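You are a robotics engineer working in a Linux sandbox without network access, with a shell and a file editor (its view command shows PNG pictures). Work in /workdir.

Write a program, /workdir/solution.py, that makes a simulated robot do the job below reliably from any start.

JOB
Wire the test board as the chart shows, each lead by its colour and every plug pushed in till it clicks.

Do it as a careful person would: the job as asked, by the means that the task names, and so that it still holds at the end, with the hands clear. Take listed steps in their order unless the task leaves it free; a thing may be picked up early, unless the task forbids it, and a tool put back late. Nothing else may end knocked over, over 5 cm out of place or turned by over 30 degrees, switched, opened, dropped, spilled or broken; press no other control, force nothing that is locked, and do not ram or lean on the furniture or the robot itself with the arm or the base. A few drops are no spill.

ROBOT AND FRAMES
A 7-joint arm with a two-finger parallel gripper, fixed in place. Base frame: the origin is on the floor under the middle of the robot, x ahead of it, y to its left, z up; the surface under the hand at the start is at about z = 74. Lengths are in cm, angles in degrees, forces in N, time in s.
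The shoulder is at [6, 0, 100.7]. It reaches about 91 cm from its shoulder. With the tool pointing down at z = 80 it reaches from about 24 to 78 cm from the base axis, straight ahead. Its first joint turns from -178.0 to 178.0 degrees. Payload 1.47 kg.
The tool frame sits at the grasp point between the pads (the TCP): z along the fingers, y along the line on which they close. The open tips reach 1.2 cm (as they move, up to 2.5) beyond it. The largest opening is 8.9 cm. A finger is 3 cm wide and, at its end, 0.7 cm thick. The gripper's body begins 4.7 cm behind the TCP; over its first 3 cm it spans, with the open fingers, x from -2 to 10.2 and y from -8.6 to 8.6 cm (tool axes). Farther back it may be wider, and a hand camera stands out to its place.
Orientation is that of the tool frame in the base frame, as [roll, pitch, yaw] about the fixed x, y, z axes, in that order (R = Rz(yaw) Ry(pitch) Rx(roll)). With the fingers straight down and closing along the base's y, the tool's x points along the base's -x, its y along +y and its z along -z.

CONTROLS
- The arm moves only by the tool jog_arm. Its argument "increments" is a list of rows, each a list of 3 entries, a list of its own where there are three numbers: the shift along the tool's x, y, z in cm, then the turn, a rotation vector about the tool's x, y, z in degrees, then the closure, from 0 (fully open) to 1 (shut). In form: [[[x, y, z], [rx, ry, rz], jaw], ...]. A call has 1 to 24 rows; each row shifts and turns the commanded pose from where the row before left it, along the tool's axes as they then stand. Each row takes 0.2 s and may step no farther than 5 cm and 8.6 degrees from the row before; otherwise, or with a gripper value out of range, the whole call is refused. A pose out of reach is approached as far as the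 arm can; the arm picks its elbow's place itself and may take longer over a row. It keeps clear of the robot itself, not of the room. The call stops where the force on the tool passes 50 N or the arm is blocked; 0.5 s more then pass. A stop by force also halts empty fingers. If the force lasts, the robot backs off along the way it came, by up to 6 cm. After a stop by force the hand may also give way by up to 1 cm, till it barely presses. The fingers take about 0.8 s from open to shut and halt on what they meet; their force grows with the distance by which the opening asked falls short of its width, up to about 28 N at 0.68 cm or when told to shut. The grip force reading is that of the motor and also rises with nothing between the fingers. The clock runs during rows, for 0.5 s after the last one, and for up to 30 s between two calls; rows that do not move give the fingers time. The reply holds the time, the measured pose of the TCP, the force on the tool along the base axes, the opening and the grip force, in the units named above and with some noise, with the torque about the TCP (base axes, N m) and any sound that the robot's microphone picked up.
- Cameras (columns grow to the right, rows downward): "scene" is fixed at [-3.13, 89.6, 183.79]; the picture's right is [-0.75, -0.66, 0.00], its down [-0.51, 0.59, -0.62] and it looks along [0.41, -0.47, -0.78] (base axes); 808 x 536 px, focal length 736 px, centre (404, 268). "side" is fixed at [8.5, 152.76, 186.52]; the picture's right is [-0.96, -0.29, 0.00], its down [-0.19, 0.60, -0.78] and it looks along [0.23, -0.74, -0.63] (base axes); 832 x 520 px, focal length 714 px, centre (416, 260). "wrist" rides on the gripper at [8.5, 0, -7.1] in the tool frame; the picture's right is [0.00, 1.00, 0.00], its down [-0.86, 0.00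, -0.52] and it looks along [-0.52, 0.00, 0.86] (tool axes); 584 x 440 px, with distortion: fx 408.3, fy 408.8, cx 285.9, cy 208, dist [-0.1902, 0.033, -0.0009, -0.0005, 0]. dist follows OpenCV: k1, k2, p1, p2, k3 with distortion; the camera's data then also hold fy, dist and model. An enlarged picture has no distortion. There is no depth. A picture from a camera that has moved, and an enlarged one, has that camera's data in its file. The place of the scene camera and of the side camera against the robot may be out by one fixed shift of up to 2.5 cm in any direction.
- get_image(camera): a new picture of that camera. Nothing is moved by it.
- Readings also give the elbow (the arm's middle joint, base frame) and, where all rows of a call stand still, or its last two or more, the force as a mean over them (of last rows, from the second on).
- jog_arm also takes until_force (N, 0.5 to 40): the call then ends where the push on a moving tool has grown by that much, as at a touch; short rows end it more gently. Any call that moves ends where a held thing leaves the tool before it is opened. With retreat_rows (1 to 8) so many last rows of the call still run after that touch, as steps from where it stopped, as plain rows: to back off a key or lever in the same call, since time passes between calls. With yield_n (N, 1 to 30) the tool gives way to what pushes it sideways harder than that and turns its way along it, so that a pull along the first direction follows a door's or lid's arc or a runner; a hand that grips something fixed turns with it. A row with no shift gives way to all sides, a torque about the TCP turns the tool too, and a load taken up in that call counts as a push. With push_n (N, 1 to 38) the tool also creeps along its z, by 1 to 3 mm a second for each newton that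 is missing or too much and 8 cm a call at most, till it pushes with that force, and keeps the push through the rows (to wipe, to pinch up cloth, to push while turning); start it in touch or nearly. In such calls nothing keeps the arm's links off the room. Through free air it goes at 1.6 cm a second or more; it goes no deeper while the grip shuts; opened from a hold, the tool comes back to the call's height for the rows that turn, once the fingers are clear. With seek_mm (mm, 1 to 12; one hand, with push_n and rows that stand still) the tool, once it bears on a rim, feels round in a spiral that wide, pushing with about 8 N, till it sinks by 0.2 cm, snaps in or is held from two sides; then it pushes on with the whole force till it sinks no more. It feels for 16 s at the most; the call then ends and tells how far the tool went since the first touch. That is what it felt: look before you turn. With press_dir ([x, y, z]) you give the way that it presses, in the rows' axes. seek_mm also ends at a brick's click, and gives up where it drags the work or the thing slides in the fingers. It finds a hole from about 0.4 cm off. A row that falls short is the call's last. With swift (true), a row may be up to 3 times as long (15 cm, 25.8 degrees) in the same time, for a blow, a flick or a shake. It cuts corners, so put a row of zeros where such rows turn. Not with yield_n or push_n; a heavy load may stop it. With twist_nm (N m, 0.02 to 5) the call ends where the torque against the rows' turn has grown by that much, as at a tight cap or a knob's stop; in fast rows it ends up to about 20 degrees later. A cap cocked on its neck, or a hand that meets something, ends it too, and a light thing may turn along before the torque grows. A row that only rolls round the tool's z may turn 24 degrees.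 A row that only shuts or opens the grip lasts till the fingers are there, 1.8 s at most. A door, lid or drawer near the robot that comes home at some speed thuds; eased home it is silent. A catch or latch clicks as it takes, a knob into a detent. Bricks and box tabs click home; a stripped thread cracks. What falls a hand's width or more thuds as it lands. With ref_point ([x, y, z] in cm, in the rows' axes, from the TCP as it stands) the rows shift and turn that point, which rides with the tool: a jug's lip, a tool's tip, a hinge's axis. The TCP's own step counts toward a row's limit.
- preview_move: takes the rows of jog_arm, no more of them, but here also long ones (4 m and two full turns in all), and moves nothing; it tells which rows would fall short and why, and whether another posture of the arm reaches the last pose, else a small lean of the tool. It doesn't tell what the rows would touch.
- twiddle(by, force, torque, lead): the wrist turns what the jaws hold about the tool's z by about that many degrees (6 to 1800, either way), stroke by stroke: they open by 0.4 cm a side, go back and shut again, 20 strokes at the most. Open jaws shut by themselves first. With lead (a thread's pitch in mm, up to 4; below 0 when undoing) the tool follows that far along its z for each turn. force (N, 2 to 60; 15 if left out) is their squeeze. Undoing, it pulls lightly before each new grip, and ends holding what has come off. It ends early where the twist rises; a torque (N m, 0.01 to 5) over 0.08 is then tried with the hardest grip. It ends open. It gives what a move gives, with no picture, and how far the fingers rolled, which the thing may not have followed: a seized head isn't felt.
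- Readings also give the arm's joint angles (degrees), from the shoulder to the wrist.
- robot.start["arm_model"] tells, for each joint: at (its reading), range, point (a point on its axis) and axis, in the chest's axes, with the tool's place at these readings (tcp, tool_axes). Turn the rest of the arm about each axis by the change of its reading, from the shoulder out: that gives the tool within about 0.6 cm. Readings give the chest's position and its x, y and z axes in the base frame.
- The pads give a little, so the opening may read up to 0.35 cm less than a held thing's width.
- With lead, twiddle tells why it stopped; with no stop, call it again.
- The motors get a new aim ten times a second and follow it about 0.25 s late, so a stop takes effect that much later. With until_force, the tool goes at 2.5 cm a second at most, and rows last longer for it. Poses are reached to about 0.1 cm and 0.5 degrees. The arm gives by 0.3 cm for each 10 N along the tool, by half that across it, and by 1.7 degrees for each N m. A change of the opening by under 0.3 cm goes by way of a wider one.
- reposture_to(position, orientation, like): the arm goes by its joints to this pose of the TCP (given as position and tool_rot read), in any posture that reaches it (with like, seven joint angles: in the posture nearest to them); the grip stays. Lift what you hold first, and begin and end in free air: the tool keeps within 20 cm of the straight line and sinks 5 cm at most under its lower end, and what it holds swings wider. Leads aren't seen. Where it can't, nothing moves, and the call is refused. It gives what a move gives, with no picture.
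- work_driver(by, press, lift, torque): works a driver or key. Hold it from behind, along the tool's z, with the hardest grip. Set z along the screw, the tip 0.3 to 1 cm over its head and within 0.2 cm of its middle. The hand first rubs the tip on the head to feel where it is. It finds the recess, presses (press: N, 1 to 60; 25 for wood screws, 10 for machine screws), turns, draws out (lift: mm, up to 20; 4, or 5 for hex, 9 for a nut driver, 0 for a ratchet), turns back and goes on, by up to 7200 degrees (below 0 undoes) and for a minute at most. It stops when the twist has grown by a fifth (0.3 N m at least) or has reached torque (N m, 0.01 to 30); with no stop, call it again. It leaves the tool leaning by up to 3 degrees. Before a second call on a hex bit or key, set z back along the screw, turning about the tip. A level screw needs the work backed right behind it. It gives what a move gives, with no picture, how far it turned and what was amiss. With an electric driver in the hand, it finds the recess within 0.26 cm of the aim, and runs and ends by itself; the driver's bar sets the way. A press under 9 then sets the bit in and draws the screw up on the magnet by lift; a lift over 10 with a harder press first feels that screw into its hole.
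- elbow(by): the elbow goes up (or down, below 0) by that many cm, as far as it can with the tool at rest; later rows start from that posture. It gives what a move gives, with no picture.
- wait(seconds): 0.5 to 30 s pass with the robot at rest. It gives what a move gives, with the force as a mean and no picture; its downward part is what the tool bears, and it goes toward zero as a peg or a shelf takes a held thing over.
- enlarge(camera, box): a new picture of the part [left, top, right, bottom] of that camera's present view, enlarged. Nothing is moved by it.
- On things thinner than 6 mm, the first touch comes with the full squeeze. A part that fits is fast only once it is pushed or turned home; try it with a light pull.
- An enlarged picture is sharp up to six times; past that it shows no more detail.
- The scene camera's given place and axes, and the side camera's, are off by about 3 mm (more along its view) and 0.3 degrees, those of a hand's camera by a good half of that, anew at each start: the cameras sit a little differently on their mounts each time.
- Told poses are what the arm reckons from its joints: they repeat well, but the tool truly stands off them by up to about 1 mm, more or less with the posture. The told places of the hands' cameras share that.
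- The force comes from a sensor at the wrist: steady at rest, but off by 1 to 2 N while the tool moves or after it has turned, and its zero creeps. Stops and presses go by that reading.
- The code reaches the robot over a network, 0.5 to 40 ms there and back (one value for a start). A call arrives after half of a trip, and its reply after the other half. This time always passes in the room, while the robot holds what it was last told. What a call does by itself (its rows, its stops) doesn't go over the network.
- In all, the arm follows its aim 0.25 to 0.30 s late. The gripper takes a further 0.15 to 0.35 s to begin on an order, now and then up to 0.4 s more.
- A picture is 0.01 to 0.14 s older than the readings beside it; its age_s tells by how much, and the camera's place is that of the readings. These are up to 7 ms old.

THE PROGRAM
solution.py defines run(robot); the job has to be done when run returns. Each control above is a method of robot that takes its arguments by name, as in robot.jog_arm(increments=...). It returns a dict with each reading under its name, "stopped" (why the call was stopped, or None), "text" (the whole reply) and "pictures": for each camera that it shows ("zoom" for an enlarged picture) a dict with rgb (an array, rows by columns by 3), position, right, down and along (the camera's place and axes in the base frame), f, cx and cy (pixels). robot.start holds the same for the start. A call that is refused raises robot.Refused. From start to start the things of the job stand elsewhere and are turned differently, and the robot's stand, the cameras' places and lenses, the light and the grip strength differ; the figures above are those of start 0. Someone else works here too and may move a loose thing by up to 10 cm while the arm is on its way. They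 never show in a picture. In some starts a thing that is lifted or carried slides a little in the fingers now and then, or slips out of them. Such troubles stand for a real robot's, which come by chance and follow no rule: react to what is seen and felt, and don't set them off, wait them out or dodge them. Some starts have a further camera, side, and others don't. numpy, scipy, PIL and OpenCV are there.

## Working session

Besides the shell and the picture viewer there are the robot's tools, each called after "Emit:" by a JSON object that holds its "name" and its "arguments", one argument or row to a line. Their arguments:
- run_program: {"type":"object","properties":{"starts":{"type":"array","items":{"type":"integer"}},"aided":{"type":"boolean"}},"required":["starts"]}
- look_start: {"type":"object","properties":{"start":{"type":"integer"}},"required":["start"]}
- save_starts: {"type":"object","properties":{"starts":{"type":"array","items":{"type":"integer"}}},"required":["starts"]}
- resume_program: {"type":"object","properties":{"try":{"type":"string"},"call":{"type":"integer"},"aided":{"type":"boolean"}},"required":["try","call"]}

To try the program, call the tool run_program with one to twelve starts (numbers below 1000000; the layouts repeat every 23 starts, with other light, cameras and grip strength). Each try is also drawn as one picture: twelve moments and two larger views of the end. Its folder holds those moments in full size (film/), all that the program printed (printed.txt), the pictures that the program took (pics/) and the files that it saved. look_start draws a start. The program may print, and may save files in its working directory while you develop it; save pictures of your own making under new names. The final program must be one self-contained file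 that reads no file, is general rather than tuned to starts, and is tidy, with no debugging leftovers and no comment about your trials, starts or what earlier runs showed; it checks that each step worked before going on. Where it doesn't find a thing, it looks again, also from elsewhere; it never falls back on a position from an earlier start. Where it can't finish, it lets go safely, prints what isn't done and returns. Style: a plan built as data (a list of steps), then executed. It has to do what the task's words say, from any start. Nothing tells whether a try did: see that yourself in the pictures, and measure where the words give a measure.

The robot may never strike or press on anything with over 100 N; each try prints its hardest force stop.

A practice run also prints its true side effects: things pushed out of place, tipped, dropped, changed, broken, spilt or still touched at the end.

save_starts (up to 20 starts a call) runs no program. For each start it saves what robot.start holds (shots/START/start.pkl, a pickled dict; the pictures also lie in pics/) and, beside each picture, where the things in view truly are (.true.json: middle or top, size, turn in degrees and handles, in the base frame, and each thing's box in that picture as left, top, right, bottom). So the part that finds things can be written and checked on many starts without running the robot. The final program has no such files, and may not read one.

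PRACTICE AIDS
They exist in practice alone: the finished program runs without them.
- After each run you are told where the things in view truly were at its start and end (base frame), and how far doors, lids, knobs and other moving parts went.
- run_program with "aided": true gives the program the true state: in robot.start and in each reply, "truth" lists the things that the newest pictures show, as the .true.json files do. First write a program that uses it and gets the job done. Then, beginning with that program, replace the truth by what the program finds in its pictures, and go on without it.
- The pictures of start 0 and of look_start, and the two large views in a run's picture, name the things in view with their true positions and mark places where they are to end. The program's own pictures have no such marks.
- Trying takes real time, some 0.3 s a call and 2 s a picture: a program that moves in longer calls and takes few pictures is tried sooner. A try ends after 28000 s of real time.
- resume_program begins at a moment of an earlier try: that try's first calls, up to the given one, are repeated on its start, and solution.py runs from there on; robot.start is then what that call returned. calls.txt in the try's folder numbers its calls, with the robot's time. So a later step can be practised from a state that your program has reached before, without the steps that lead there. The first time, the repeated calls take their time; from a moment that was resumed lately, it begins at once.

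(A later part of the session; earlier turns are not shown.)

View /workdir/v/a.png

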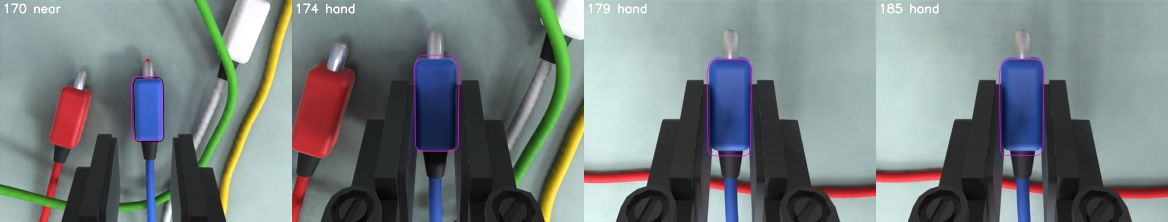

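View /workdir/v/b.png

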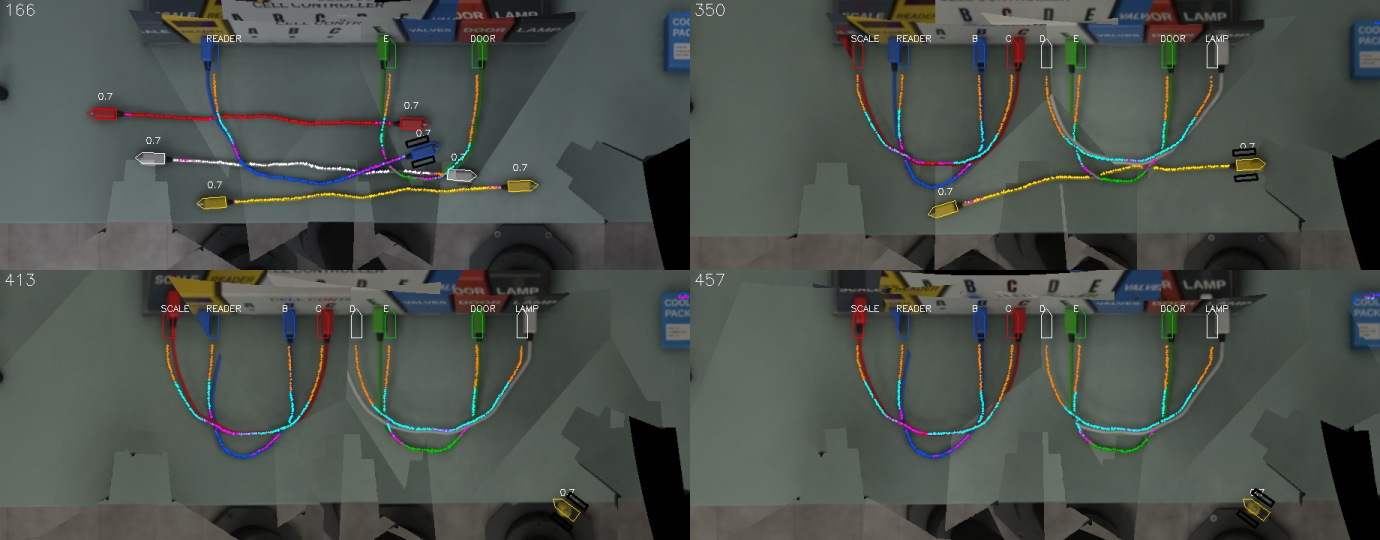

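```bash
cd /workdir; wc -l src/*.py; cat src/a_head.py src/b_view.py src/b2_arm.py
```

```text
  155 src/a_head.py
  141 src/b2_arm.py
   70 src/b_view.py
  150 src/c_board.py
  262 src/d_leads.py
  285 src/e_grasp.py
  476 src/f_job.py
   28 src/x_gather.py
   84 src/z_debug.py
 1651 total
"""Wire the test board: join each device to its controller socket with the lead of its colour.

Lengths are in cm, angles in degrees, forces in N. Once the board is found, everything is
reckoned in its frame: the origin is on the table under the middle of its face, x leads into
the board, y to the left along it, z up. A plug's frame sits in its body, with x toward the pin.
"""
import contextlib
import functools
import itertools
from dataclasses import dataclass, field

import cv2
import numpy as np
from scipy import ndimage
from scipy.optimize import least_squares, linear_sum_assignment
from scipy.spatial import ConvexHull, cKDTree
from scipy.spatial.transform import Rotation

# The board: each socket's place along it, and its blocks as (right end, left end, height, colour).
SOCKETS = {"SCALE": 23.6, "READER": 17.6, "A": 12.0, "B": 7.5, "C": 3.0, "D": -1.5, "E": -6.0,
           "VALVES": -11.6, "DOOR": -17.6, "LAMP": -23.6}
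SOCKET_HEIGHT, LABEL_HEIGHT = 3.95, 5.95
BLOCKS = {"SCALE": (20.8, 26.4, 8.4, "dark"), "READER": (14.8, 20.4, 10.0, "yellow"),
          "CONTROLLER": (-8.0, 14.0, 9.8, "white"), "VALVES": (-14.4, -8.8, 9.0, "blue"),
          "DOOR": (-20.4, -14.8, 7.8, "red"), "LAMP": (-26.4, -20.8, 8.4, "dark")}
BLOCK_DEPTH = 7.4
BASE_PLATE = ((-0.3, -27.0, 0.0), (8.0, 27.0, 1.2))
LAMP_TOWER = ((1.8, -25.4, 0.0), (5.4, -21.8, 15.0))
CHART_STAND = ((7.5, -28.0, 0.0), (30.0, 28.0, 12.0))
TABLE_HEIGHT_GUESS = 74.0

# The chart: where its rows and columns lie from its table's top left corner, and its tints against the paper.
CHART_ROWS = 3.0 + 4.75 * np.arange(5)
CHART_LABEL, CHART_STRIPE, CHART_LETTER = (1.1, 12.0), (15.0, 29.0), (32.0, 37.4)
CHART_LETTER_SCALE = 1.57
DEVICE_TINTS = {"SCALE": (0.4, 0.44, 0.53), "READER": (1.0, 0.9, 0.28), "VALVES": (0.3, 0.52, 0.88),
                "DOOR": (0.82, 0.32, 0.3), "LAMP": (0.26, 0.27, 0.29)}
LEAD_TINTS = {"red": (0.95, 0.24, 0.25), "yellow": (1.03, 0.95, 0.28), "green": (0.4, 0.85, 0.3),
              "blue": (0.28, 0.52, 1.0), "white": (1.03, 1.05, 1.08)}

# The leads.
COLOURS = ("red", "yellow", "green", "blue", "white")
HUES = {"red": 0.0, "yellow": 47.0, "green": 108.0, "blue": 222.0}
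CONTRASTS = {"red": (1, -0.8, -0.2), "yellow": (0.7, 0.3, -1), "green": (-0.4, 1.2, -0.9), "blue": (-1, -0.2, 1.2),
             "white": (2.6, -2.2, 0)}
TABLE_TINT = np.array([0.55, 0.63, 0.59])
LEAD_ZONE = ((-34.0, -52.0, -1.0), (12.0, 52.0, 8.0))
BODY = np.array([1.5, 0.7, 0.7])  # half sizes
BODY_ROUNDING = 0.22
PIN_LENGTH, PIN_RADIUS = 0.9, 0.28
BOOT_LENGTH, BOOT_RADIUS = 1.0, 0.42
CABLE_LENGTH, CABLE_RADIUS = 36.0, 0.21

# The hand, in the tool frame.
FULL_OPENING = 8.9
FINGER_TIP, FINGER_HALF_WIDTH, FINGER_THICKNESS = 2.45, 1.55, 0.7
OPEN_TIP_CORNER = np.array([1.55, 5.18, 1.05])
RELEASE_OPENING = 2.5

# The work: where the wrist camera stands and what it aims at for a survey of the leads.
SURVEY = [((-18, 27, 32), (-12.5, 27, 0)), ((-3, 13, 32), (-13, 13, 0)), ((-18, 0, 32), (-12.5, 0, 0)),
          ((-3, -13, 32), (-13, -13, 0)), ((-18, -27, 32), (-12.5, -27, 0))]
WIDE_SURVEY = [((-8, 42, 38), (-8, 40, 0))] + SURVEY + [((-8, -42, 38), (-8, -40, 0))]
SAFE_HEIGHT, CARRY_HEIGHT, DANGLE_HEIGHT = 20.0, 6.5, 46.0
RAKE_HEIGHT, RAKE_END = 0.15, -8.0
STRETCH = 25.0  # a free end nearer than this to the seated one is pushed off by the stiff cable
PUSHES = ((17.0, 5.0, 0.0), (21.0, 8.0, 0.3))  # force, search width in mm, aim above the socket
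MOST_ROUNDS = 45

X, Y, Z = np.eye(3)


class Trouble(Exception):
    """A step did not work out."""


class Snag(Trouble):
    """A carried lead caught on something."""


# ---------------------------------------------------------------- geometry

def unit(v):
    return v / np.linalg.norm(v, axis=-1, keepdims=True)


def wrap(degrees):
    return (degrees + 180) % 360 - 180


def turn(axis, degrees):
    """The rotation matrix about an axis, by so many degrees for each unit of its length."""
    return cv2.Rodrigues(np.asarray(axis, float) * np.radians(degrees))[0]


def hand_axes(heading, lean, roll=0.0):
    """Tool axes with the fingers down and the camera ahead; a lean swings the tips forward."""
    return turn(Z, heading) @ turn(X, roll) @ turn(Y, -lean) @ np.diag([1.0, -1.0, -1.0])


def grid(xs, ys, zs):
    """All points with these coordinates, as an array of shape (len(xs), len(ys), len(zs), 3)."""
    return np.stack(np.meshgrid(xs, ys, zs, indexing="ij"), axis=-1).astype(float)


def box_corners(box):
    return grid(*zip(*box)).reshape(-1, 3)


def box_distance(points, box):
    """The distance of each point from an axis-parallel box; below zero inside it."""
    beyond = np.maximum(np.array(box[0]) - points, points - np.array(box[1]))
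    return np.linalg.norm(np.maximum(beyond, 0), axis=-1) + np.minimum(beyond.max(axis=-1), 0)


@dataclass
class Pose:
    p: np.ndarray = field(default_factory=lambda: np.zeros(3))
    R: np.ndarray = field(default_factory=lambda: np.eye(3))

    def __matmul__(self, other):
        return Pose(self.p + self.R @ other.p, self.R @ other.R)

    def inverse(self):
        return Pose(-self.R.T @ self.p, self.R.T)

    def apply(self, points):
        return np.asarray(points) @ self.R.T + self.p

    def local(self, points):
        return (np.asarray(points) - self.p) @ self.R

    def shifted(self, shift):
        return Pose(self.p + shift, self.R)

    @property
    def heading(self):
        return np.degrees(np.arctan2(self.R[1, 0], self.R[0, 0]))

    @property
    def pitch(self):
        return np.degrees(np.arcsin(self.R[2, 0]))


BOARD_BOXES = [((0.0, right, 0.0), (BLOCK_DEPTH, left, height))
               for right, left, height, _ in BLOCKS.values()] + [BASE_PLATE, LAMP_TOWER, CHART_STAND]
CHART_SHEET = ((-1.5, -28.0, 0.0), (12.0, 28.0, 32.0))
CHART = Pose(np.array([9.5, 0.0, 10.8]), turn(Y, 30))  # roughly: its lower edge, with z up the sheet


def seat(socket):
    """The pose of a plug that is pushed home in this socket."""
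    return Pose(np.array([-BODY[0], SOCKETS[socket], SOCKET_HEIGHT]))


# ---------------------------------------------------------------- pictures

class View:
    """A picture with its camera, whose pose is given in some frame."""

    def __init__(self, picture, frame=Pose(), offset=np.zeros(3)):
        axes = np.array([picture["right"], picture["down"], picture["along"]], float).T
        self.camera = frame.inverse() @ Pose(np.array(picture["position"]) + axes @ offset, axes)
        self.rgb = np.asarray(picture["rgb"], np.float32)
        self.K = np.array([[picture["f"], 0, picture["cx"]],
                           [0, picture.get("fy", picture["f"]), picture["cy"]], [0, 0, 1.0]])
        self.dist = np.array(picture.get("dist", np.zeros(5)), float)

    def project(self, points):
        q = self.camera.local(points)
        x, y = np.moveaxis(q[..., :2] / np.maximum(q[..., 2:], 1e-3), -1, 0)
        k1, k2, p1, p2, k3 = self.dist
        r2 = np.minimum(x * x + y * y, 2.0)
        radial = 1 + r2 * (k1 + r2 * (k2 + r2 * k3))
        u = x * radial + 2 * p1 * x * y + p2 * (r2 + 2 * x * x)
        v = y * radial + 2 * p2 * x * y + p1 * (r2 + 2 * y * y)
        pixels = np.stack([u, v], axis=-1) * self.K.diagonal()[:2] + self.K[:2, 2]
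        return np.clip(pixels, -1e4, 1e4)

    def sample(self, image, points, outside=np.nan):
        """The values of a one-channel image where these points appear."""
        u, v = np.moveaxis(self.project(points), -1, 0)
        return ndimage.map_coordinates(image, [v, u], order=1, cval=outside, output=np.float32)

    def colours(self, points, outside=np.nan):
        return np.stack([self.sample(self.rgb[..., c], points, outside) for c in range(3)], axis=-1)

    def rays(self, pixels):
        flat = cv2.undistortPoints(np.asarray(pixels, float).reshape(-1, 1, 2), self.K, self.dist)
        return np.c_[flat.reshape(-1, 2), np.ones(len(flat))] @ self.camera.R.T

    def cover(self, point_sets):
        """A mask of the pixels that the convex hulls of these point sets cover."""
        mask = np.zeros(self.rgb.shape[:2], np.uint8)
        for points in point_sets:
            cv2.fillConvexPoly(mask, cv2.convexHull(np.round(self.project(points)).astype(np.int32)), 1)
        return mask > 0


def smooth(image, sigma):
    return cv2.GaussianBlur(np.asarray(image, np.float32), (0, 0), sigma)


def ramp(values, low, high):
    return np.clip((values - low) / (high - low), 0, 1).astype(np.float32)


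def hue_maps(rgb):
    """How surely each pixel has each strong colour, and its saturation; rgb is near 1 for white."""
    hue, saturation, value = cv2.split(cv2.cvtColor(np.asarray(rgb, np.float32), cv2.COLOR_RGB2HSV))
    strong = ramp(saturation, 0.25, 0.48) * ramp(value, 0.12, 0.25)
    maps = {colour: strong * ramp(np.abs((hue - middle + 180) % 360 - 180), 26, 18)
            for colour, middle in HUES.items()}
    return maps, saturation, value


def plain_colour_maps(view):
    """Colour maps that need nothing but the picture."""
    maps, saturation, value = hue_maps(smooth(view.rgb, 0.7) / 255)
    level = np.median(value)
    maps["white"] = ramp(saturation, 0.25, 0.15) * ramp(value, min(0.9 * level, 0.55), min(1.2 * level, 0.7))
    maps["dark"] = ramp(value, 0.85 * level, 0.65 * level) * ramp(saturation, 0.6, 0.45)
    return maps




# ---------------------------------------------------------------- the arm

class Kinematics:
    """The arm's joints, for telling what it can reach with its elbow up."""

    def __init__(self, start):
        model = start["arm_model"]
        chest = Pose(np.array(start["chest position"]), np.array(start["chest axes"]).T)
        self.rest, self.range = np.array(model["at"]), np.array(model["range"])
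        self.points, self.axes = chest.apply(model["point"]), unit(np.array(model["axis"]) @ chest.R.T)
        self.tool = tool_pose(start)
        self.shoulder = self.points[0]

    def forward(self, joints):
        link, points, axes = Pose(), [], []
        for point, axis, angle in zip(self.points, self.axes, joints - self.rest):
            points.append(link.apply(point))
            axes.append(link.R @ axis)
            R = turn(axis, angle)
            link = link @ Pose(point - R @ point, R)
        return link @ self.tool, np.array(points), np.array(axes)

    def azimuth(self, point):
        return np.degrees(np.arctan2(*(point - self.shoulder)[1::-1]))

    def twist(self, pose):
        """How far the hand is turned away from facing outward from the shoulder."""
        return wrap(np.degrees(np.arctan2(pose.R[0, 1], -pose.R[1, 1])) - self.azimuth(pose.p))

    def solve(self, pose, least_bend=22):
        """Joint angles for a pose, with room left at every joint, or None."""
        joints = np.array([self.azimuth(pose.p), 10, 0, 100, 0, 60, -self.twist(pose)], float)
        for _ in range(60):
            tool, points, axes = self.forward(joints)
            error = np.r_[(pose.p - tool.p) / 30, Rotation.from_matrix(pose.R @ tool.R.T).as_rotvec()]
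            if np.abs(error).max() < 1e-3:
                room = np.minimum(joints - self.range[:, 0], self.range[:, 1] - joints)
                return joints if room.min() > 6 and joints[3] > least_bend else None
            J = np.r_[np.cross(axes, tool.p - points).T / 30, axes.T]
            J[:, 2] *= 0.15
            step = np.degrees(J.T @ np.linalg.solve(J @ J.T + 1e-3 * np.eye(6), error))
            joints += step * min(1.0, 15 / np.abs(step).max())
        return None


def tool_pose(reading):
    return Pose(np.array(reading["position"], float),
                Rotation.from_euler("xyz", reading["tool_rot"], degrees=True).as_matrix())


class Arm:
    """Moves and pictures, with all poses given in the board's frame."""

    def __init__(self, robot):
        self.robot, self.reading = robot, robot.start
        self.kinematics = Kinematics(robot.start)
        self.frame = Pose()
        self.camera_offset = np.zeros(3)
        self.jaw = 0.0
        self.sounds = []

    @property
    def pose(self):
        return self.frame.inverse() @ tool_pose(self.reading)

    @property
    def opening(self):
        return self.reading["opening"]

    @property
    def force(self):
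        return np.array(self.reading["contact_force"]) @ self.frame.R

    def reaches(self, pose, least_bend=22):
        return self.kinematics.solve(self.frame @ pose, least_bend) is not None

    def call(self, control, **arguments):
        """Run a control; returns why it stopped early, if it did."""
        try:
            self.reading = getattr(self.robot, control)(**arguments)
        except self.robot.Refused as refusal:
            raise Trouble(f"the robot refused {control}: {refusal}")
        if self.reading.get("heard"):
            self.sounds.append(str(self.reading["heard"]))
        return self.reading["stopped"]

    def path(self, start, goal, step):
        """Poses along a straight move whose turn does not pass the wrist's stop."""
        a, b = self.frame @ start, self.frame @ goal
        swing = (self.kinematics.twist(b) - self.kinematics.twist(a)
                 + wrap(self.kinematics.azimuth(b.p) - self.kinematics.azimuth(a.p)))
        if Rotation.from_matrix(start.R.T @ goal.R).magnitude() < np.radians(30):
            swing = 0.0
        tilt = Rotation.from_matrix(start.R.T @ turn(Z, -swing) @ goal.R).as_rotvec(degrees=True)
        count = int(max(np.linalg.norm(goal.p - start.p) / step, (abs(swing) + np.linalg.norm(tilt)) / 7.5)) + 1
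        return [Pose(start.p + share * (goal.p - start.p), turn(Z, share * swing) @ start.R @ turn(tilt, share))
                for share in np.arange(1, count + 1) / count]

    def move(self, *goals, step=4.0, **options):
        """Go through these poses in straight lines; returns why it stopped early, if it did."""
        poses = [self.pose]
        for goal in goals:
            poses += self.path(poses[-1], goal, step)
        steps = [before.inverse() @ after for before, after in zip(poses, poses[1:])]
        rows = [[s.p.tolist(), Rotation.from_matrix(s.R).as_rotvec(degrees=True).tolist(), self.jaw] for s in steps]
        for first in range(0, len(rows), 24):
            stopped = self.call("jog_arm", increments=rows[first:first + 24], **options)
            if stopped:
                return stopped
        return None

    def stay(self, rows=1, **options):
        return self.call("jog_arm", increments=[[[0, 0, 0], [0, 0, 0], self.jaw]] * rows, **options)

    def set_opening(self, opening):
        self.jaw = float(np.clip(1 - opening / FULL_OPENING, 0, 1))
        return self.stay()

    def travel(self, goal):
        """Take the empty hand through free air, ending with the elbow up."""
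        pose = self.frame @ goal
        joints = self.kinematics.solve(pose)
        if joints is None:
            raise Trouble("a pose is out of reach")
        if np.abs(joints - self.reading["joint angles"]).max() > 25:
            try:
                self.call("reposture_to", position=pose.p.tolist(), like=joints.tolist(),
                          orientation=Rotation.from_matrix(pose.R).as_euler("xyz", degrees=True).tolist())
                return
            except Trouble:
                pass
        stopped = self.move(goal)
        if stopped:
            raise Trouble(f"the arm was stopped on its way: {stopped}")

    def picture(self, box=None):
        if box is None:
            return self.robot.get_image(camera="wrist")["pictures"]["wrist"]
        return self.robot.enlarge(camera="wrist", box=[int(edge) for edge in box])["pictures"]["zoom"]
```

```bash
cd /workdir; cat src/f_job.py
```

```text
# ---------------------------------------------------------------- the job

class Wirer:
    """The steps of the job, and what they have found out so far."""

    def __init__(self, robot):
        self.robot, self.arm = robot, Arm(robot)
        self.mount = tool_pose(robot.start).inverse() @ View(robot.start["pictures"]["wrist"]).camera
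        self.rng = np.random.default_rng(0)
        self.outlook = functools.lru_cache(maxsize=None)(self.outlook)
        self.face_views = []  # the board's face as it was first seen
        self.wiring = {}  # colour: its two sockets, the left one first
        self.clicked = {}  # socket: the colour of the plug that clicked into it
        self.setbacks = dict.fromkeys(COLOURS, 0.0)
        self.shifts = dict.fromkeys(COLOURS, 0)  # how often a lead was merely shifted since its last click
        self.failures = []  # the hand poses that were tried in vain since the last click
        self.unseen = dict.fromkeys(COLOURS, 0)  # for how many surveys a lead has lacked a plug
        self.pops = 0  # plugs that were heard to come out and are not yet accounted for
        self.scene = None

    # ---- looking

    def outlook(self, camera, target):
        """A tool pose in reach from which the wrist camera looks at a target from about this place."""
        arm, camera, target = self.arm, np.array(camera, float), np.array(target, float)
        outward = unit((camera - arm.frame.local(arm.kinematics.shoulder)) * [1, 1, 0])
        facing = np.degrees(np.arctan2(outward[1], outward[0]))
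        choices = itertools.product((0, 3, -3, 6, -6, 10, -10, -14), (0, 5, 10), (0, facing / 2, facing, 60, -60, 100, -100))
        for shift, rise, spin in sorted(choices, key=lambda c: abs(c[0]) + 1.2 * c[1] + abs(c[2]) / 10):
            place = camera + shift * outward + rise * Z
            along = unit(target - place)
            down = unit(np.cross(along, turn(Z, spin) @ -Y))
            tool = Pose(place, np.c_[np.cross(down, along), down, along]) @ self.mount.inverse()
            joints = arm.kinematics.solve(arm.frame @ tool)
            if joints is not None and joints[3] < 158 and clearance(tool, FULL_OPENING) > 4:
                return tool
        return None

    def shots_from(self, stations):
        """Go to each (camera place, target) in turn and yield a wrist picture with the tool's pose in the room."""
        for camera, target in stations:
            tool = self.outlook(tuple(camera), target)
            if tool is not None:
                self.arm.travel(tool)
                yield self.arm.picture(), tool_pose(self.arm.reading)

    def views(self, shots):
        return [View(picture, self.arm.frame, self.arm.camera_offset) for picture, _ in shots]

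    def lead_view(self, picture, tool, opening):
        frame = self.arm.frame
        return LeadView(picture, frame, self.arm.camera_offset, frame.inverse() @ tool, opening)

    def close_view(self, point, reach):
        """An enlarged wrist picture of what lies within reach of a point."""
        arm, start = self.arm, self.robot.start["pictures"]["wrist"]
        view = View(start)
        view.camera = arm.pose @ self.mount
        size = np.array(view.rgb.shape[1::-1])
        half = np.minimum(size / size[1] * reach * start["f"] / np.linalg.norm(point - view.camera.p), size / 2)
        middle = np.clip(view.project(point), half, size - half)
        return self.lead_view(arm.picture(np.r_[middle - half, middle + half]), tool_pose(arm.reading), arm.opening)

    def rise(self):
        """Take the empty hand up and away from the board."""
        for _ in range(3):
            here = self.arm.pose
            if here.p[2] < SAFE_HEIGHT - 2:
                self.arm.move(Pose(np.array([min(here.p[0], -7.0), here.p[1], SAFE_HEIGHT]), here.R))

    def survey(self, pops, widely):
        """Look at all the leads, and measure the board anew if it no longer stands where it did."""
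        arm = self.arm
        arm.jaw = 1.0
        arm.stay()
        stations = [(camera + self.rng.uniform(-3, 3, 3), target) for camera, target in WIDE_SURVEY] if widely else SURVEY
        shots = list(self.shots_from(stations if arm.pose.p[1] > 0 else stations[::-1]))
        facing = [view for view in self.views(shots) if view.camera.p[0] < -10]
        marks, drift = fit_board(facing, functools.partial(find_labels, self.face_views), 1e-3)
        #DBG log("drift", marks, drift.p, "%.2f" % drift.heading)
        if marks < 4 or np.abs(drift.apply(box_corners(BASE_PLATE)) - box_corners(BASE_PLATE)).max() > 0.3:
            self.measure_board()
        views = [self.lead_view(picture, tool, 0.0) for picture, tool in shots]
        self.scene = Scene(views, self.clicked, pops)
        #DBG debug_scene(self, views)

    # ---- finding the board and the chart

    def spot_board(self):
        """Find the board roughly with the room's cameras, or failing that by looking round."""
        arm, start = self.arm, self.robot.start
        table = Pose(np.r_[arm.kinematics.shoulder[:2], TABLE_HEIGHT_GUESS])
        fixed = [name for name in start["pictures"] if name != "wrist"]
        pictures = [start["pictures"][name] for name in fixed]
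        for azimuth in (0, 45, 90, -45, -90, None):
            for picture in pictures:
                score, pose = match_block_tops([View(picture)], table, 90, 1.0, np.arange(-180, 180, 4))
                if score > 0.65:
                    arm.frame = pose
                    return
            if azimuth is not None:
                arm.travel(Pose(table.apply(turn(Z, azimuth) @ [36, 0, 42]), hand_axes(azimuth, 45)))
                pictures = [arm.picture()] + [self.robot.get_image(camera=name)["pictures"][name] for name in fixed]
        raise Trouble("the test board was not found")

    def measure_board(self):
        """Find the wrist camera's true place and the board's exact pose: from its sockets, later from their labels."""
        arm = self.arm
        here = arm.pose
        if here.p[0] > -6:
            arm.move(Pose(np.array([-6.0, here.p[1], max(here.p[2], 28.0)]), here.R))
        arm.set_opening(FULL_OPENING)
        marks, rise = (functools.partial(find_labels, self.face_views), 1e-3) if self.face_views else (find_sockets, 10.0)
        for shift in (0, 4, -4):
            stations = [((-7, shift, 42), (-4, shift, 0))] + [((-22, y + shift, 27), (-5, y + shift, 0)) for y in (15, 0, -15)]
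            shots = list(self.shots_from(stations))
            offsets = [offset for offset in itertools.starmap(camera_offset, shots) if offset is not None]
            if offsets and not self.face_views:
                arm.camera_offset = np.median(offsets, axis=0)
            _, rough = match_block_tops(self.views(shots), Pose(), 11, 0.35, np.arange(-18, 18.1, 1.0))
            arm.frame = arm.frame @ rough
            found, exact = fit_board(self.views(shots[1:]), marks, rise)
            arm.frame = arm.frame @ exact
            self.outlook.cache_clear()
            #DBG log("board", offsets, rough.p, exact.p, exact.heading, (rough @ exact).p, (rough @ exact).heading, found)
            if found >= 7:
                self.face_views = self.face_views or self.views(shots[1:])
                return
        raise Trouble("the board's sockets were not found")

    def study_chart(self):
        stations = [((-14 + back, aside, 48), (11, aside, 17)) for back, aside in ((0, 0), (-4, 4), (2, -4), (-6, 0))]
        for shot in self.shots_from(stations):
            rows = read_chart(*self.views([shot]), self.face_views)
            if rows:
                self.wiring = {colour: sorted((device, letter), key=SOCKETS.get, reverse=True)
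                               for device, colour, letter in rows}
                return
        raise Trouble("the chart could not be read")

    # ---- deciding what to take next

    def open_sockets(self, colour):
        return [socket for socket in self.wiring[colour] if self.clicked.get(socket) != colour]

    def anchor(self, colour):
        """Where the lead's cable leaves the plug that is already in, if one is."""
        done = [socket for socket in self.wiring[colour] if self.clicked.get(socket) == colour]
        return seat(done[0]).apply([-BODY[0] - BOOT_LENGTH, 0, 0]) if done else None

    def errands(self, colour):
        """For each plug of a lead that could be taken next: (handicap, plug, its socket).

        The socket is None where the whole lead has to be drawn out and laid anew, on top of the others.
        A half-wired lead comes first, then the one that seated plugs would shut in soonest."""
        sockets, setbacks = self.open_sockets(colour), self.setbacks[colour]
        plugs = [plug for plug in self.scene.plugs if plug.colour == colour]
        for plug in plugs if sockets else ():
            mate = next((other for other in plugs if other is not plug), None)
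            free = [socket for socket in sockets if not (mate and mate.socket == socket)]
            if self.clicked.get(plug.socket) == colour:
                yield -5.0 + 0.3 * setbacks, plug, None
            elif plug.socket in free or len(free) == 1:
                yield -12.0 + setbacks, plug, plug.socket if plug.socket in free else free[0]
            else:
                depth = min(other.pose.p[0] - 5.0 * (abs(other.pose.p[1]) > 28.5) for other in plugs) + 14
                handicap = setbacks - max(depth, 0.3 * depth)
                side = self.side_of(plug)
                socket = free[0 if side > 0 else 1]
                stretch = side * (SOCKETS[socket] - mate.pose.p[1]) if mate else 0.0
                if stretch > STRETCH - 1 and not against_board(mate) and not self.scene.crossed(colour):
                    yield handicap + 0.1 * max(0.0, STRETCH + 8 - stretch), plug, socket
                else:
                    yield handicap + 2.0, plug, None

    def side_of(self, plug):
        """+1 for a lead's left end, -1 for its right end."""
        mates = [other for other in self.scene.plugs if other.colour == plug.colour and other is not plug]
        return 1 if (plug.pose.p[1] > mates[0].pose.p[1] if mates else plug.pose.R[1, 0] > 0) else -1

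    def moves_for(self, plug, socket):
        """The ways in which the hand could deal with a plug."""
        arm, scene, colour = self.arm, self.scene, plug.colour
        socket, landing = (socket, None) if socket else (
            landing_place(arm, scene, colour, self.wiring[colour], self.rng) or (self.wiring[colour][0], None))
        grasp = plug_grasp(arm, scene, plug, socket, 3.0 + self.shifts[colour], self.failures)
        if grasp and (grasp.socket or plug.socket is None):
            grasp.landing = landing
            yield grasp
        if plug.socket is None and against_board(plug) and not (grasp and grasp.cost < 2.5):
            stroke = rake_stroke(arm, scene, plug, self.failures)
            if stroke:
                stroke.cost += 0.5 * self.shifts[colour]
                yield stroke

    def choose_move(self):
        errands = [errand for colour in self.wiring for errand in self.errands(colour)]
        best = (np.inf, None)
        for handicap, plug, socket in sorted(errands, key=lambda errand: errand[0]):
            for move in self.moves_for(plug, socket) if handicap < best[0] else ():
                #DBG log("option", plug.colour, plug.pose.p, round(plug.pose.heading), "%.2f + %.2f" % (handicap, move.cost), move.opening, move.socket, move.landing, move.slide.any())
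                if handicap + move.cost < best[0]:
                    best = (handicap + move.cost, move)
        return best[1]

    # ---- handling a plug

    def free_move(self, *goals, **options):
        stopped = self.arm.move(*goals, **options)
        if stopped:
            raise Trouble(f"a move was stopped: {stopped}")

    def feel_to(self, goal, step):
        """Move the fingers among the leads. Where they touch a little early they ease off, else they go back."""
        arm, start = self.arm, self.arm.pose
        if arm.move(goal, step=step, until_force=3.0):
            if np.linalg.norm(arm.pose.p - goal.p) > 0.45:
                arm.move(start, step=step, until_force=4.0)
                raise Trouble("the fingers met something beside the plug")
            arm.move(arm.pose.shifted(0.15 * Z))

    def reach_for(self, move):
        """Bring the fingers down beside a plug, after a close look at it; returns the plug's pose."""
        arm, plug, near = self.arm, move.plug, withdrawn(move.tool)
        for height in (SAFE_HEIGHT, 15.0, 11.0):
            above = Pose(np.r_[near.p[:2], max(height, near.p[2])], near.R)
            if arm.reaches(above) and clearance(above, move.opening) > 0.5:
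                break
        arm.travel(above)
        arm.jaw = 1 - move.opening / FULL_OPENING
        self.free_move(near.shifted(1.5 * Z), step=3.0)
        self.free_move(near, step=0.6)
        pose, tool = plug.pose, move.tool
        if move.opening:
            view = self.close_view(plug.pose.p, 5.0)
            pose, _ = fit_plug([view], plug.colour, plug.pose, (0.5, 0.5, 0.05, 1, 1, 10))
            score = plug_scores([view], plug.colour, pose.p[None], pose.R[None])[0]
            #DBG debug_fit("near", view, plug.colour, pose, plug.pose, _, score)
            if score < 0.6 or np.linalg.norm(pose.p - plug.pose.p) > 0.8:
                raise Trouble(f"the {plug.colour} plug is not where it was seen")
            swing = turn(Z, wrap(pose.heading - plug.pose.heading))
            refined = Pose(np.r_[pose.p[:2], plug.pose.p[2]] + swing @ (tool.p - plug.pose.p), swing @ tool.R)
            tool = refined if clearance(refined, move.opening) > 0.05 else tool
        entry = tool.shifted(-move.slide)
        self.free_move(*([withdrawn(entry)] if move.slide.any() else []), withdrawn(entry, 2.0), step=1.0)
        self.feel_to(entry, 0.25)
        if move.slide.any():
            self.feel_to(arm.pose.shifted(move.slide), 0.4)
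        return pose

    def rake(self, move):
        """Sweep a plug out from the board with the shut fingers."""
        arm = self.arm
        self.reach_for(move)
        tips = move.tool.apply([0, 0, FINGER_TIP])
        arm.move(move.tool.shifted(min(RAKE_END - tips[0], -4.0) * X), step=0.4, until_force=8.0)
        arm.move(withdrawn(arm.pose.shifted(0.3 * X), 3.0), step=0.5, until_force=4.0)
        self.back_out()

    def take(self, move):
        """Shut the fingers on a plug; returns its pose in the tool frame."""
        arm, pose = self.arm, self.reach_for(move)
        arm.set_opening(0)
        if not 1.2 < arm.opening < 1.95:
            raise Trouble(f"the fingers shut to {arm.opening} cm on the {move.plug.colour} plug")
        return arm.pose.inverse() @ pose

    def ease_off(self, distance):
        """Give way to a cable that tugs at the hand, as far as the board allows."""
        arm = self.arm
        goal = arm.pose.shifted(distance * unit(arm.force + 1e-6))
        goal.p[2] = max(goal.p[2], min(arm.pose.p[2], 4.0))
        if clearance(goal, arm.opening) > 0.3:
            arm.move(goal, step=0.5, until_force=6.0)

    def back_out(self):
        """Raise the empty hand from among the leads, slipping free of any that hooks on it."""
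        arm = self.arm
        for _ in range(5):
            here = arm.pose
            if here.p[2] > SAFE_HEIGHT - 2 or not arm.move(
                    Pose(np.r_[here.p[:2], SAFE_HEIGHT - 1] - X * np.clip(here.p[0] + 7, 0, 5), here.R), step=0.5, until_force=4.0):
                return
            self.ease_off(2.0)

    def carry(self, *goals):
        """Move a held plug gently; its lead must not catch on anything."""
        stopped = self.arm.move(*goals, step=0.5, until_force=6.0)
        if self.arm.opening < 1.0:
            raise Trouble("the plug slipped out")
        if stopped:
            self.ease_off(2.5)
            raise Snag("the lead caught on something")

    def route(self, goal):
        """Waypoints to a tool pose, bowed away from the board as far as the hand needs."""
        poses = self.arm.path(self.arm.pose, goal, 2.0)
        shares = np.arange(1, len(poses) + 1) / len(poses)
        for bow in np.arange(0, 12, 1.5):
            bowed = [pose.shifted(-bow * np.sqrt(np.sin(np.pi * share) + 1e-9) * X) for pose, share in zip(poses, shares)]
            if all(clearance(pose, 1.5) > 1.0 for pose in bowed[:-1]):
                break
        return bowed

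    def lift(self, plug, height):
        """Raise a plug, drawing it back along its cable and away from the board or out of its socket."""
        here = self.arm.pose
        back = -unit(plug.pose.R[:, 0] * [1, 1, 0])
        back[0] = min(back[0], 0.0) if plug.pose.p[0] > -10 else back[0]
        out = -X * np.clip(plug.pose.p[0] + 8, 0, 3)
        rise = max(height - plug.pose.p[2], 1.0) * Z
        if plug.socket:
            self.clicked.pop(plug.socket, None)
            self.arm.move(here.shifted(-2.5 * X), step=0.3, until_force=25.0)
            self.arm.sounds.clear()
            self.carry(here.shifted(-4 * X + rise))
        elif lies_under(self.scene, plug):
            self.carry(here.shifted(3.5 * back + 0.3 * Z), here.shifted(4 * back + out + rise))
        else:
            self.carry(here.shifted(0.3 * out + 0.8 * Z), here.shifted(2.0 * back + out + rise))

    def lay_out(self, socket, held, top):
        """Lift the held end till the lead dangles, and pay the lead out along the table toward a socket."""
        here = (self.arm.pose @ held).p
        stations = [(min(here[0], -9.0), here[1], here[2] + 6), (top[0], (here[1] + top[1]) / 2, top[2] - 4), top,
                    (top[0], SOCKETS[socket], CARRY_HEIGHT + 1)]
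        for station in stations:
            self.carry(*self.route(Pose(np.array(station)) @ held.inverse()))

    def let_go(self):
        arm = self.arm
        arm.set_opening(max(RELEASE_OPENING, arm.opening + 0.5))
        arm.move(withdrawn(arm.pose), step=0.5, until_force=4.0)

    def lay_down(self, colour, held, side):
        """Lay the held plug on a free spot."""
        arm = self.arm
        tool = resting_place(arm, self.scene, colour, held, side, self.anchor(colour), self.rng)
        if tool is None:
            raise Trouble(f"there is no free spot for the {colour} plug")
        self.carry(*self.route(Pose(np.r_[tool.p[:2], arm.pose.p[2]], tool.R)))
        arm.move(tool.shifted(0.1 * Z), step=0.4, until_force=3.0)
        self.let_go()
        self.back_out()

    def push_home(self, socket, held):
        """Bring the held plug to its socket and push; tells whether it clicked."""
        arm = self.arm
        home = home_pose(arm, socket, held)
        if home is None:
            return False
        self.carry(*self.route(home.shifted([-3.5, 0, CARRY_HEIGHT - SOCKET_HEIGHT])))
        for force, spiral, up in PUSHES:
            self.carry(home.shifted([-3.0, 0, 0.3]))
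            #DBG debug_hand(self, held)
            self.carry(home.shifted([-PIN_LENGTH - 0.8, 0, up]))
            heard = len(arm.sounds)
            arm.move(home.shifted([-0.1, 0, up]), step=0.2, until_force=4.0)
            #DBG log("touch", arm.pose.p - home.p)
            arm.stay(3, push_n=force, seek_mm=spiral, press_dir=(arm.pose.R.T @ X).tolist())
            #DBG log("pushed", arm.pose.p - home.p, arm.sounds, "roll %.0f" % np.degrees(np.arcsin(-home.R[2, 1])))
            if arm.sounds[heard:] and arm.sounds[-1].endswith("snap"):
                return True
            arm.move(arm.pose.shifted(-1.5 * X), step=0.3)
        return False

    def seat_plug(self, move, held):
        """Take the held plug to its socket, laying its lead out first if need be; tells whether it clicked."""
        try:
            self.lift(move.plug, CARRY_HEIGHT)
            if move.landing is not None:
                self.lay_out(move.socket, held, move.landing)
            return self.push_home(move.socket, held)
        except Snag:
            #DBG log("SNAG")
            self.setbacks[move.plug.colour] += 0.0 if self.anchor(move.plug.colour) is None else 4.0
            return False

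    def handle(self, move):
        """Take a plug and seat it, or shift it to where it can be taken better; tells whether it clicked."""
        colour, side = move.plug.colour, self.side_of(move.plug)
        self.shifts[colour] += move.socket is None
        if not move.opening:
            self.rake(move)
            return False
        held = self.take(move)
        #DBG debug_hand(self, held)
        if move.socket is None or self.arm.opening > 1.5:
            self.lift(move.plug, 3.0)
        elif self.seat_plug(move, squared(held)):
            self.clicked[move.socket] = colour
            self.let_go()
            return True
        elif move.landing is not None:
            side = np.sign(SOCKETS[move.socket] - move.landing[1])
        self.lay_down(colour, held, side)
        return False

    def recover(self):
        """Set down whatever the fingers hold, let go and take the hand up."""
        arm = self.arm
        here = arm.pose
        if arm.jaw == 1.0 and arm.opening > 0.2 and here.p[2] > 3.5:
            arm.move(Pose(np.array([min(here.p[0], -7.0), here.p[1], here.p[2]]), here.R), step=0.5, until_force=4.0)
            arm.move(Pose(np.r_[arm.pose.p[:2], 2.5], here.R), step=0.4, until_force=3.0)
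        if arm.opening > 0.2:
            self.let_go()
        self.back_out()

    def take_stock(self):
        """Look at the table anew and strike off plugs that have come out; tells whether all others are seen in."""
        self.rise()
        self.pops += " ".join(self.arm.sounds).count("pop")
        self.arm.sounds.clear()
        self.survey(self.pops, widely=any(self.unseen.values()))
        for colour in COLOURS:
            found = sum(plug.colour == colour for plug in self.scene.plugs)
            self.unseen[colour] = self.unseen[colour] + 1 if found < 2 else 0
        seen = {plug.socket: plug.colour for plug in self.scene.seated}
        empty = [socket for socket, colour in self.clicked.items() if seen.get(socket) != colour]
        gone = [socket for socket in empty if self.unseen[self.clicked[socket]] not in (1, 2)]
        self.clicked = {socket: colour for socket, colour in self.clicked.items() if socket not in gone}
        self.pops = min(self.pops, len(empty) - len(gone))
        #DBG log("seen", len(seen), "clicked", len(self.clicked), "empty", empty, "pops", self.pops, "unseen", {c: n for c, n in self.unseen.items() if n})
        return not empty

    def wire(self):
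        """Seat one plug after another, looking at the table anew each time, till all are seen to be in."""
        for _ in range(MOST_ROUNDS):
            if self.take_stock() and not self.missing():
                return
            move = None if 1 in self.unseen.values() else self.choose_move()
            if move is None:
                continue
            #DBG debug_grasp(move)
            colour = move.plug.colour
            try:
                if self.handle(move):
                    self.setbacks[colour], self.shifts[colour], self.failures = 0.0, 0, []
                    continue
            except Trouble as trouble:
                print(f"Starting over with the {colour} lead: {trouble}")
                #DBG log("TROUBLE", trouble)
                self.setbacks[colour] += 1.0
                self.recover()
            self.setbacks[colour] += 0.5 * bool(move.socket)
            self.failures.append(move.tool)
        raise Trouble("too many rounds")

    def missing(self):
        return [f"the {colour} lead is not in {socket}" for colour in self.wiring for socket in self.open_sockets(colour)]


PLAN = [
    ("find the board", Wirer.spot_board),
    ("measure its sockets", Wirer.measure_board),
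    ("read the chart", Wirer.study_chart),
    ("plug in every lead", Wirer.wire),
    ("clear the hand", Wirer.rise),
]


def run(robot):
    #DBG robot = Logged(robot)
    wirer = Wirer(robot)
    for number, (_, step) in enumerate(PLAN):
        try:
            step(wirer)
        except Trouble as trouble:
            print(f"Not done: {', '.join(name for name, _ in PLAN[number:])} ({trouble}).", *wirer.missing(), sep="\n")
            with contextlib.suppress(Trouble):
                wirer.recover()
            return
    print("The board is wired as the chart shows.")
```

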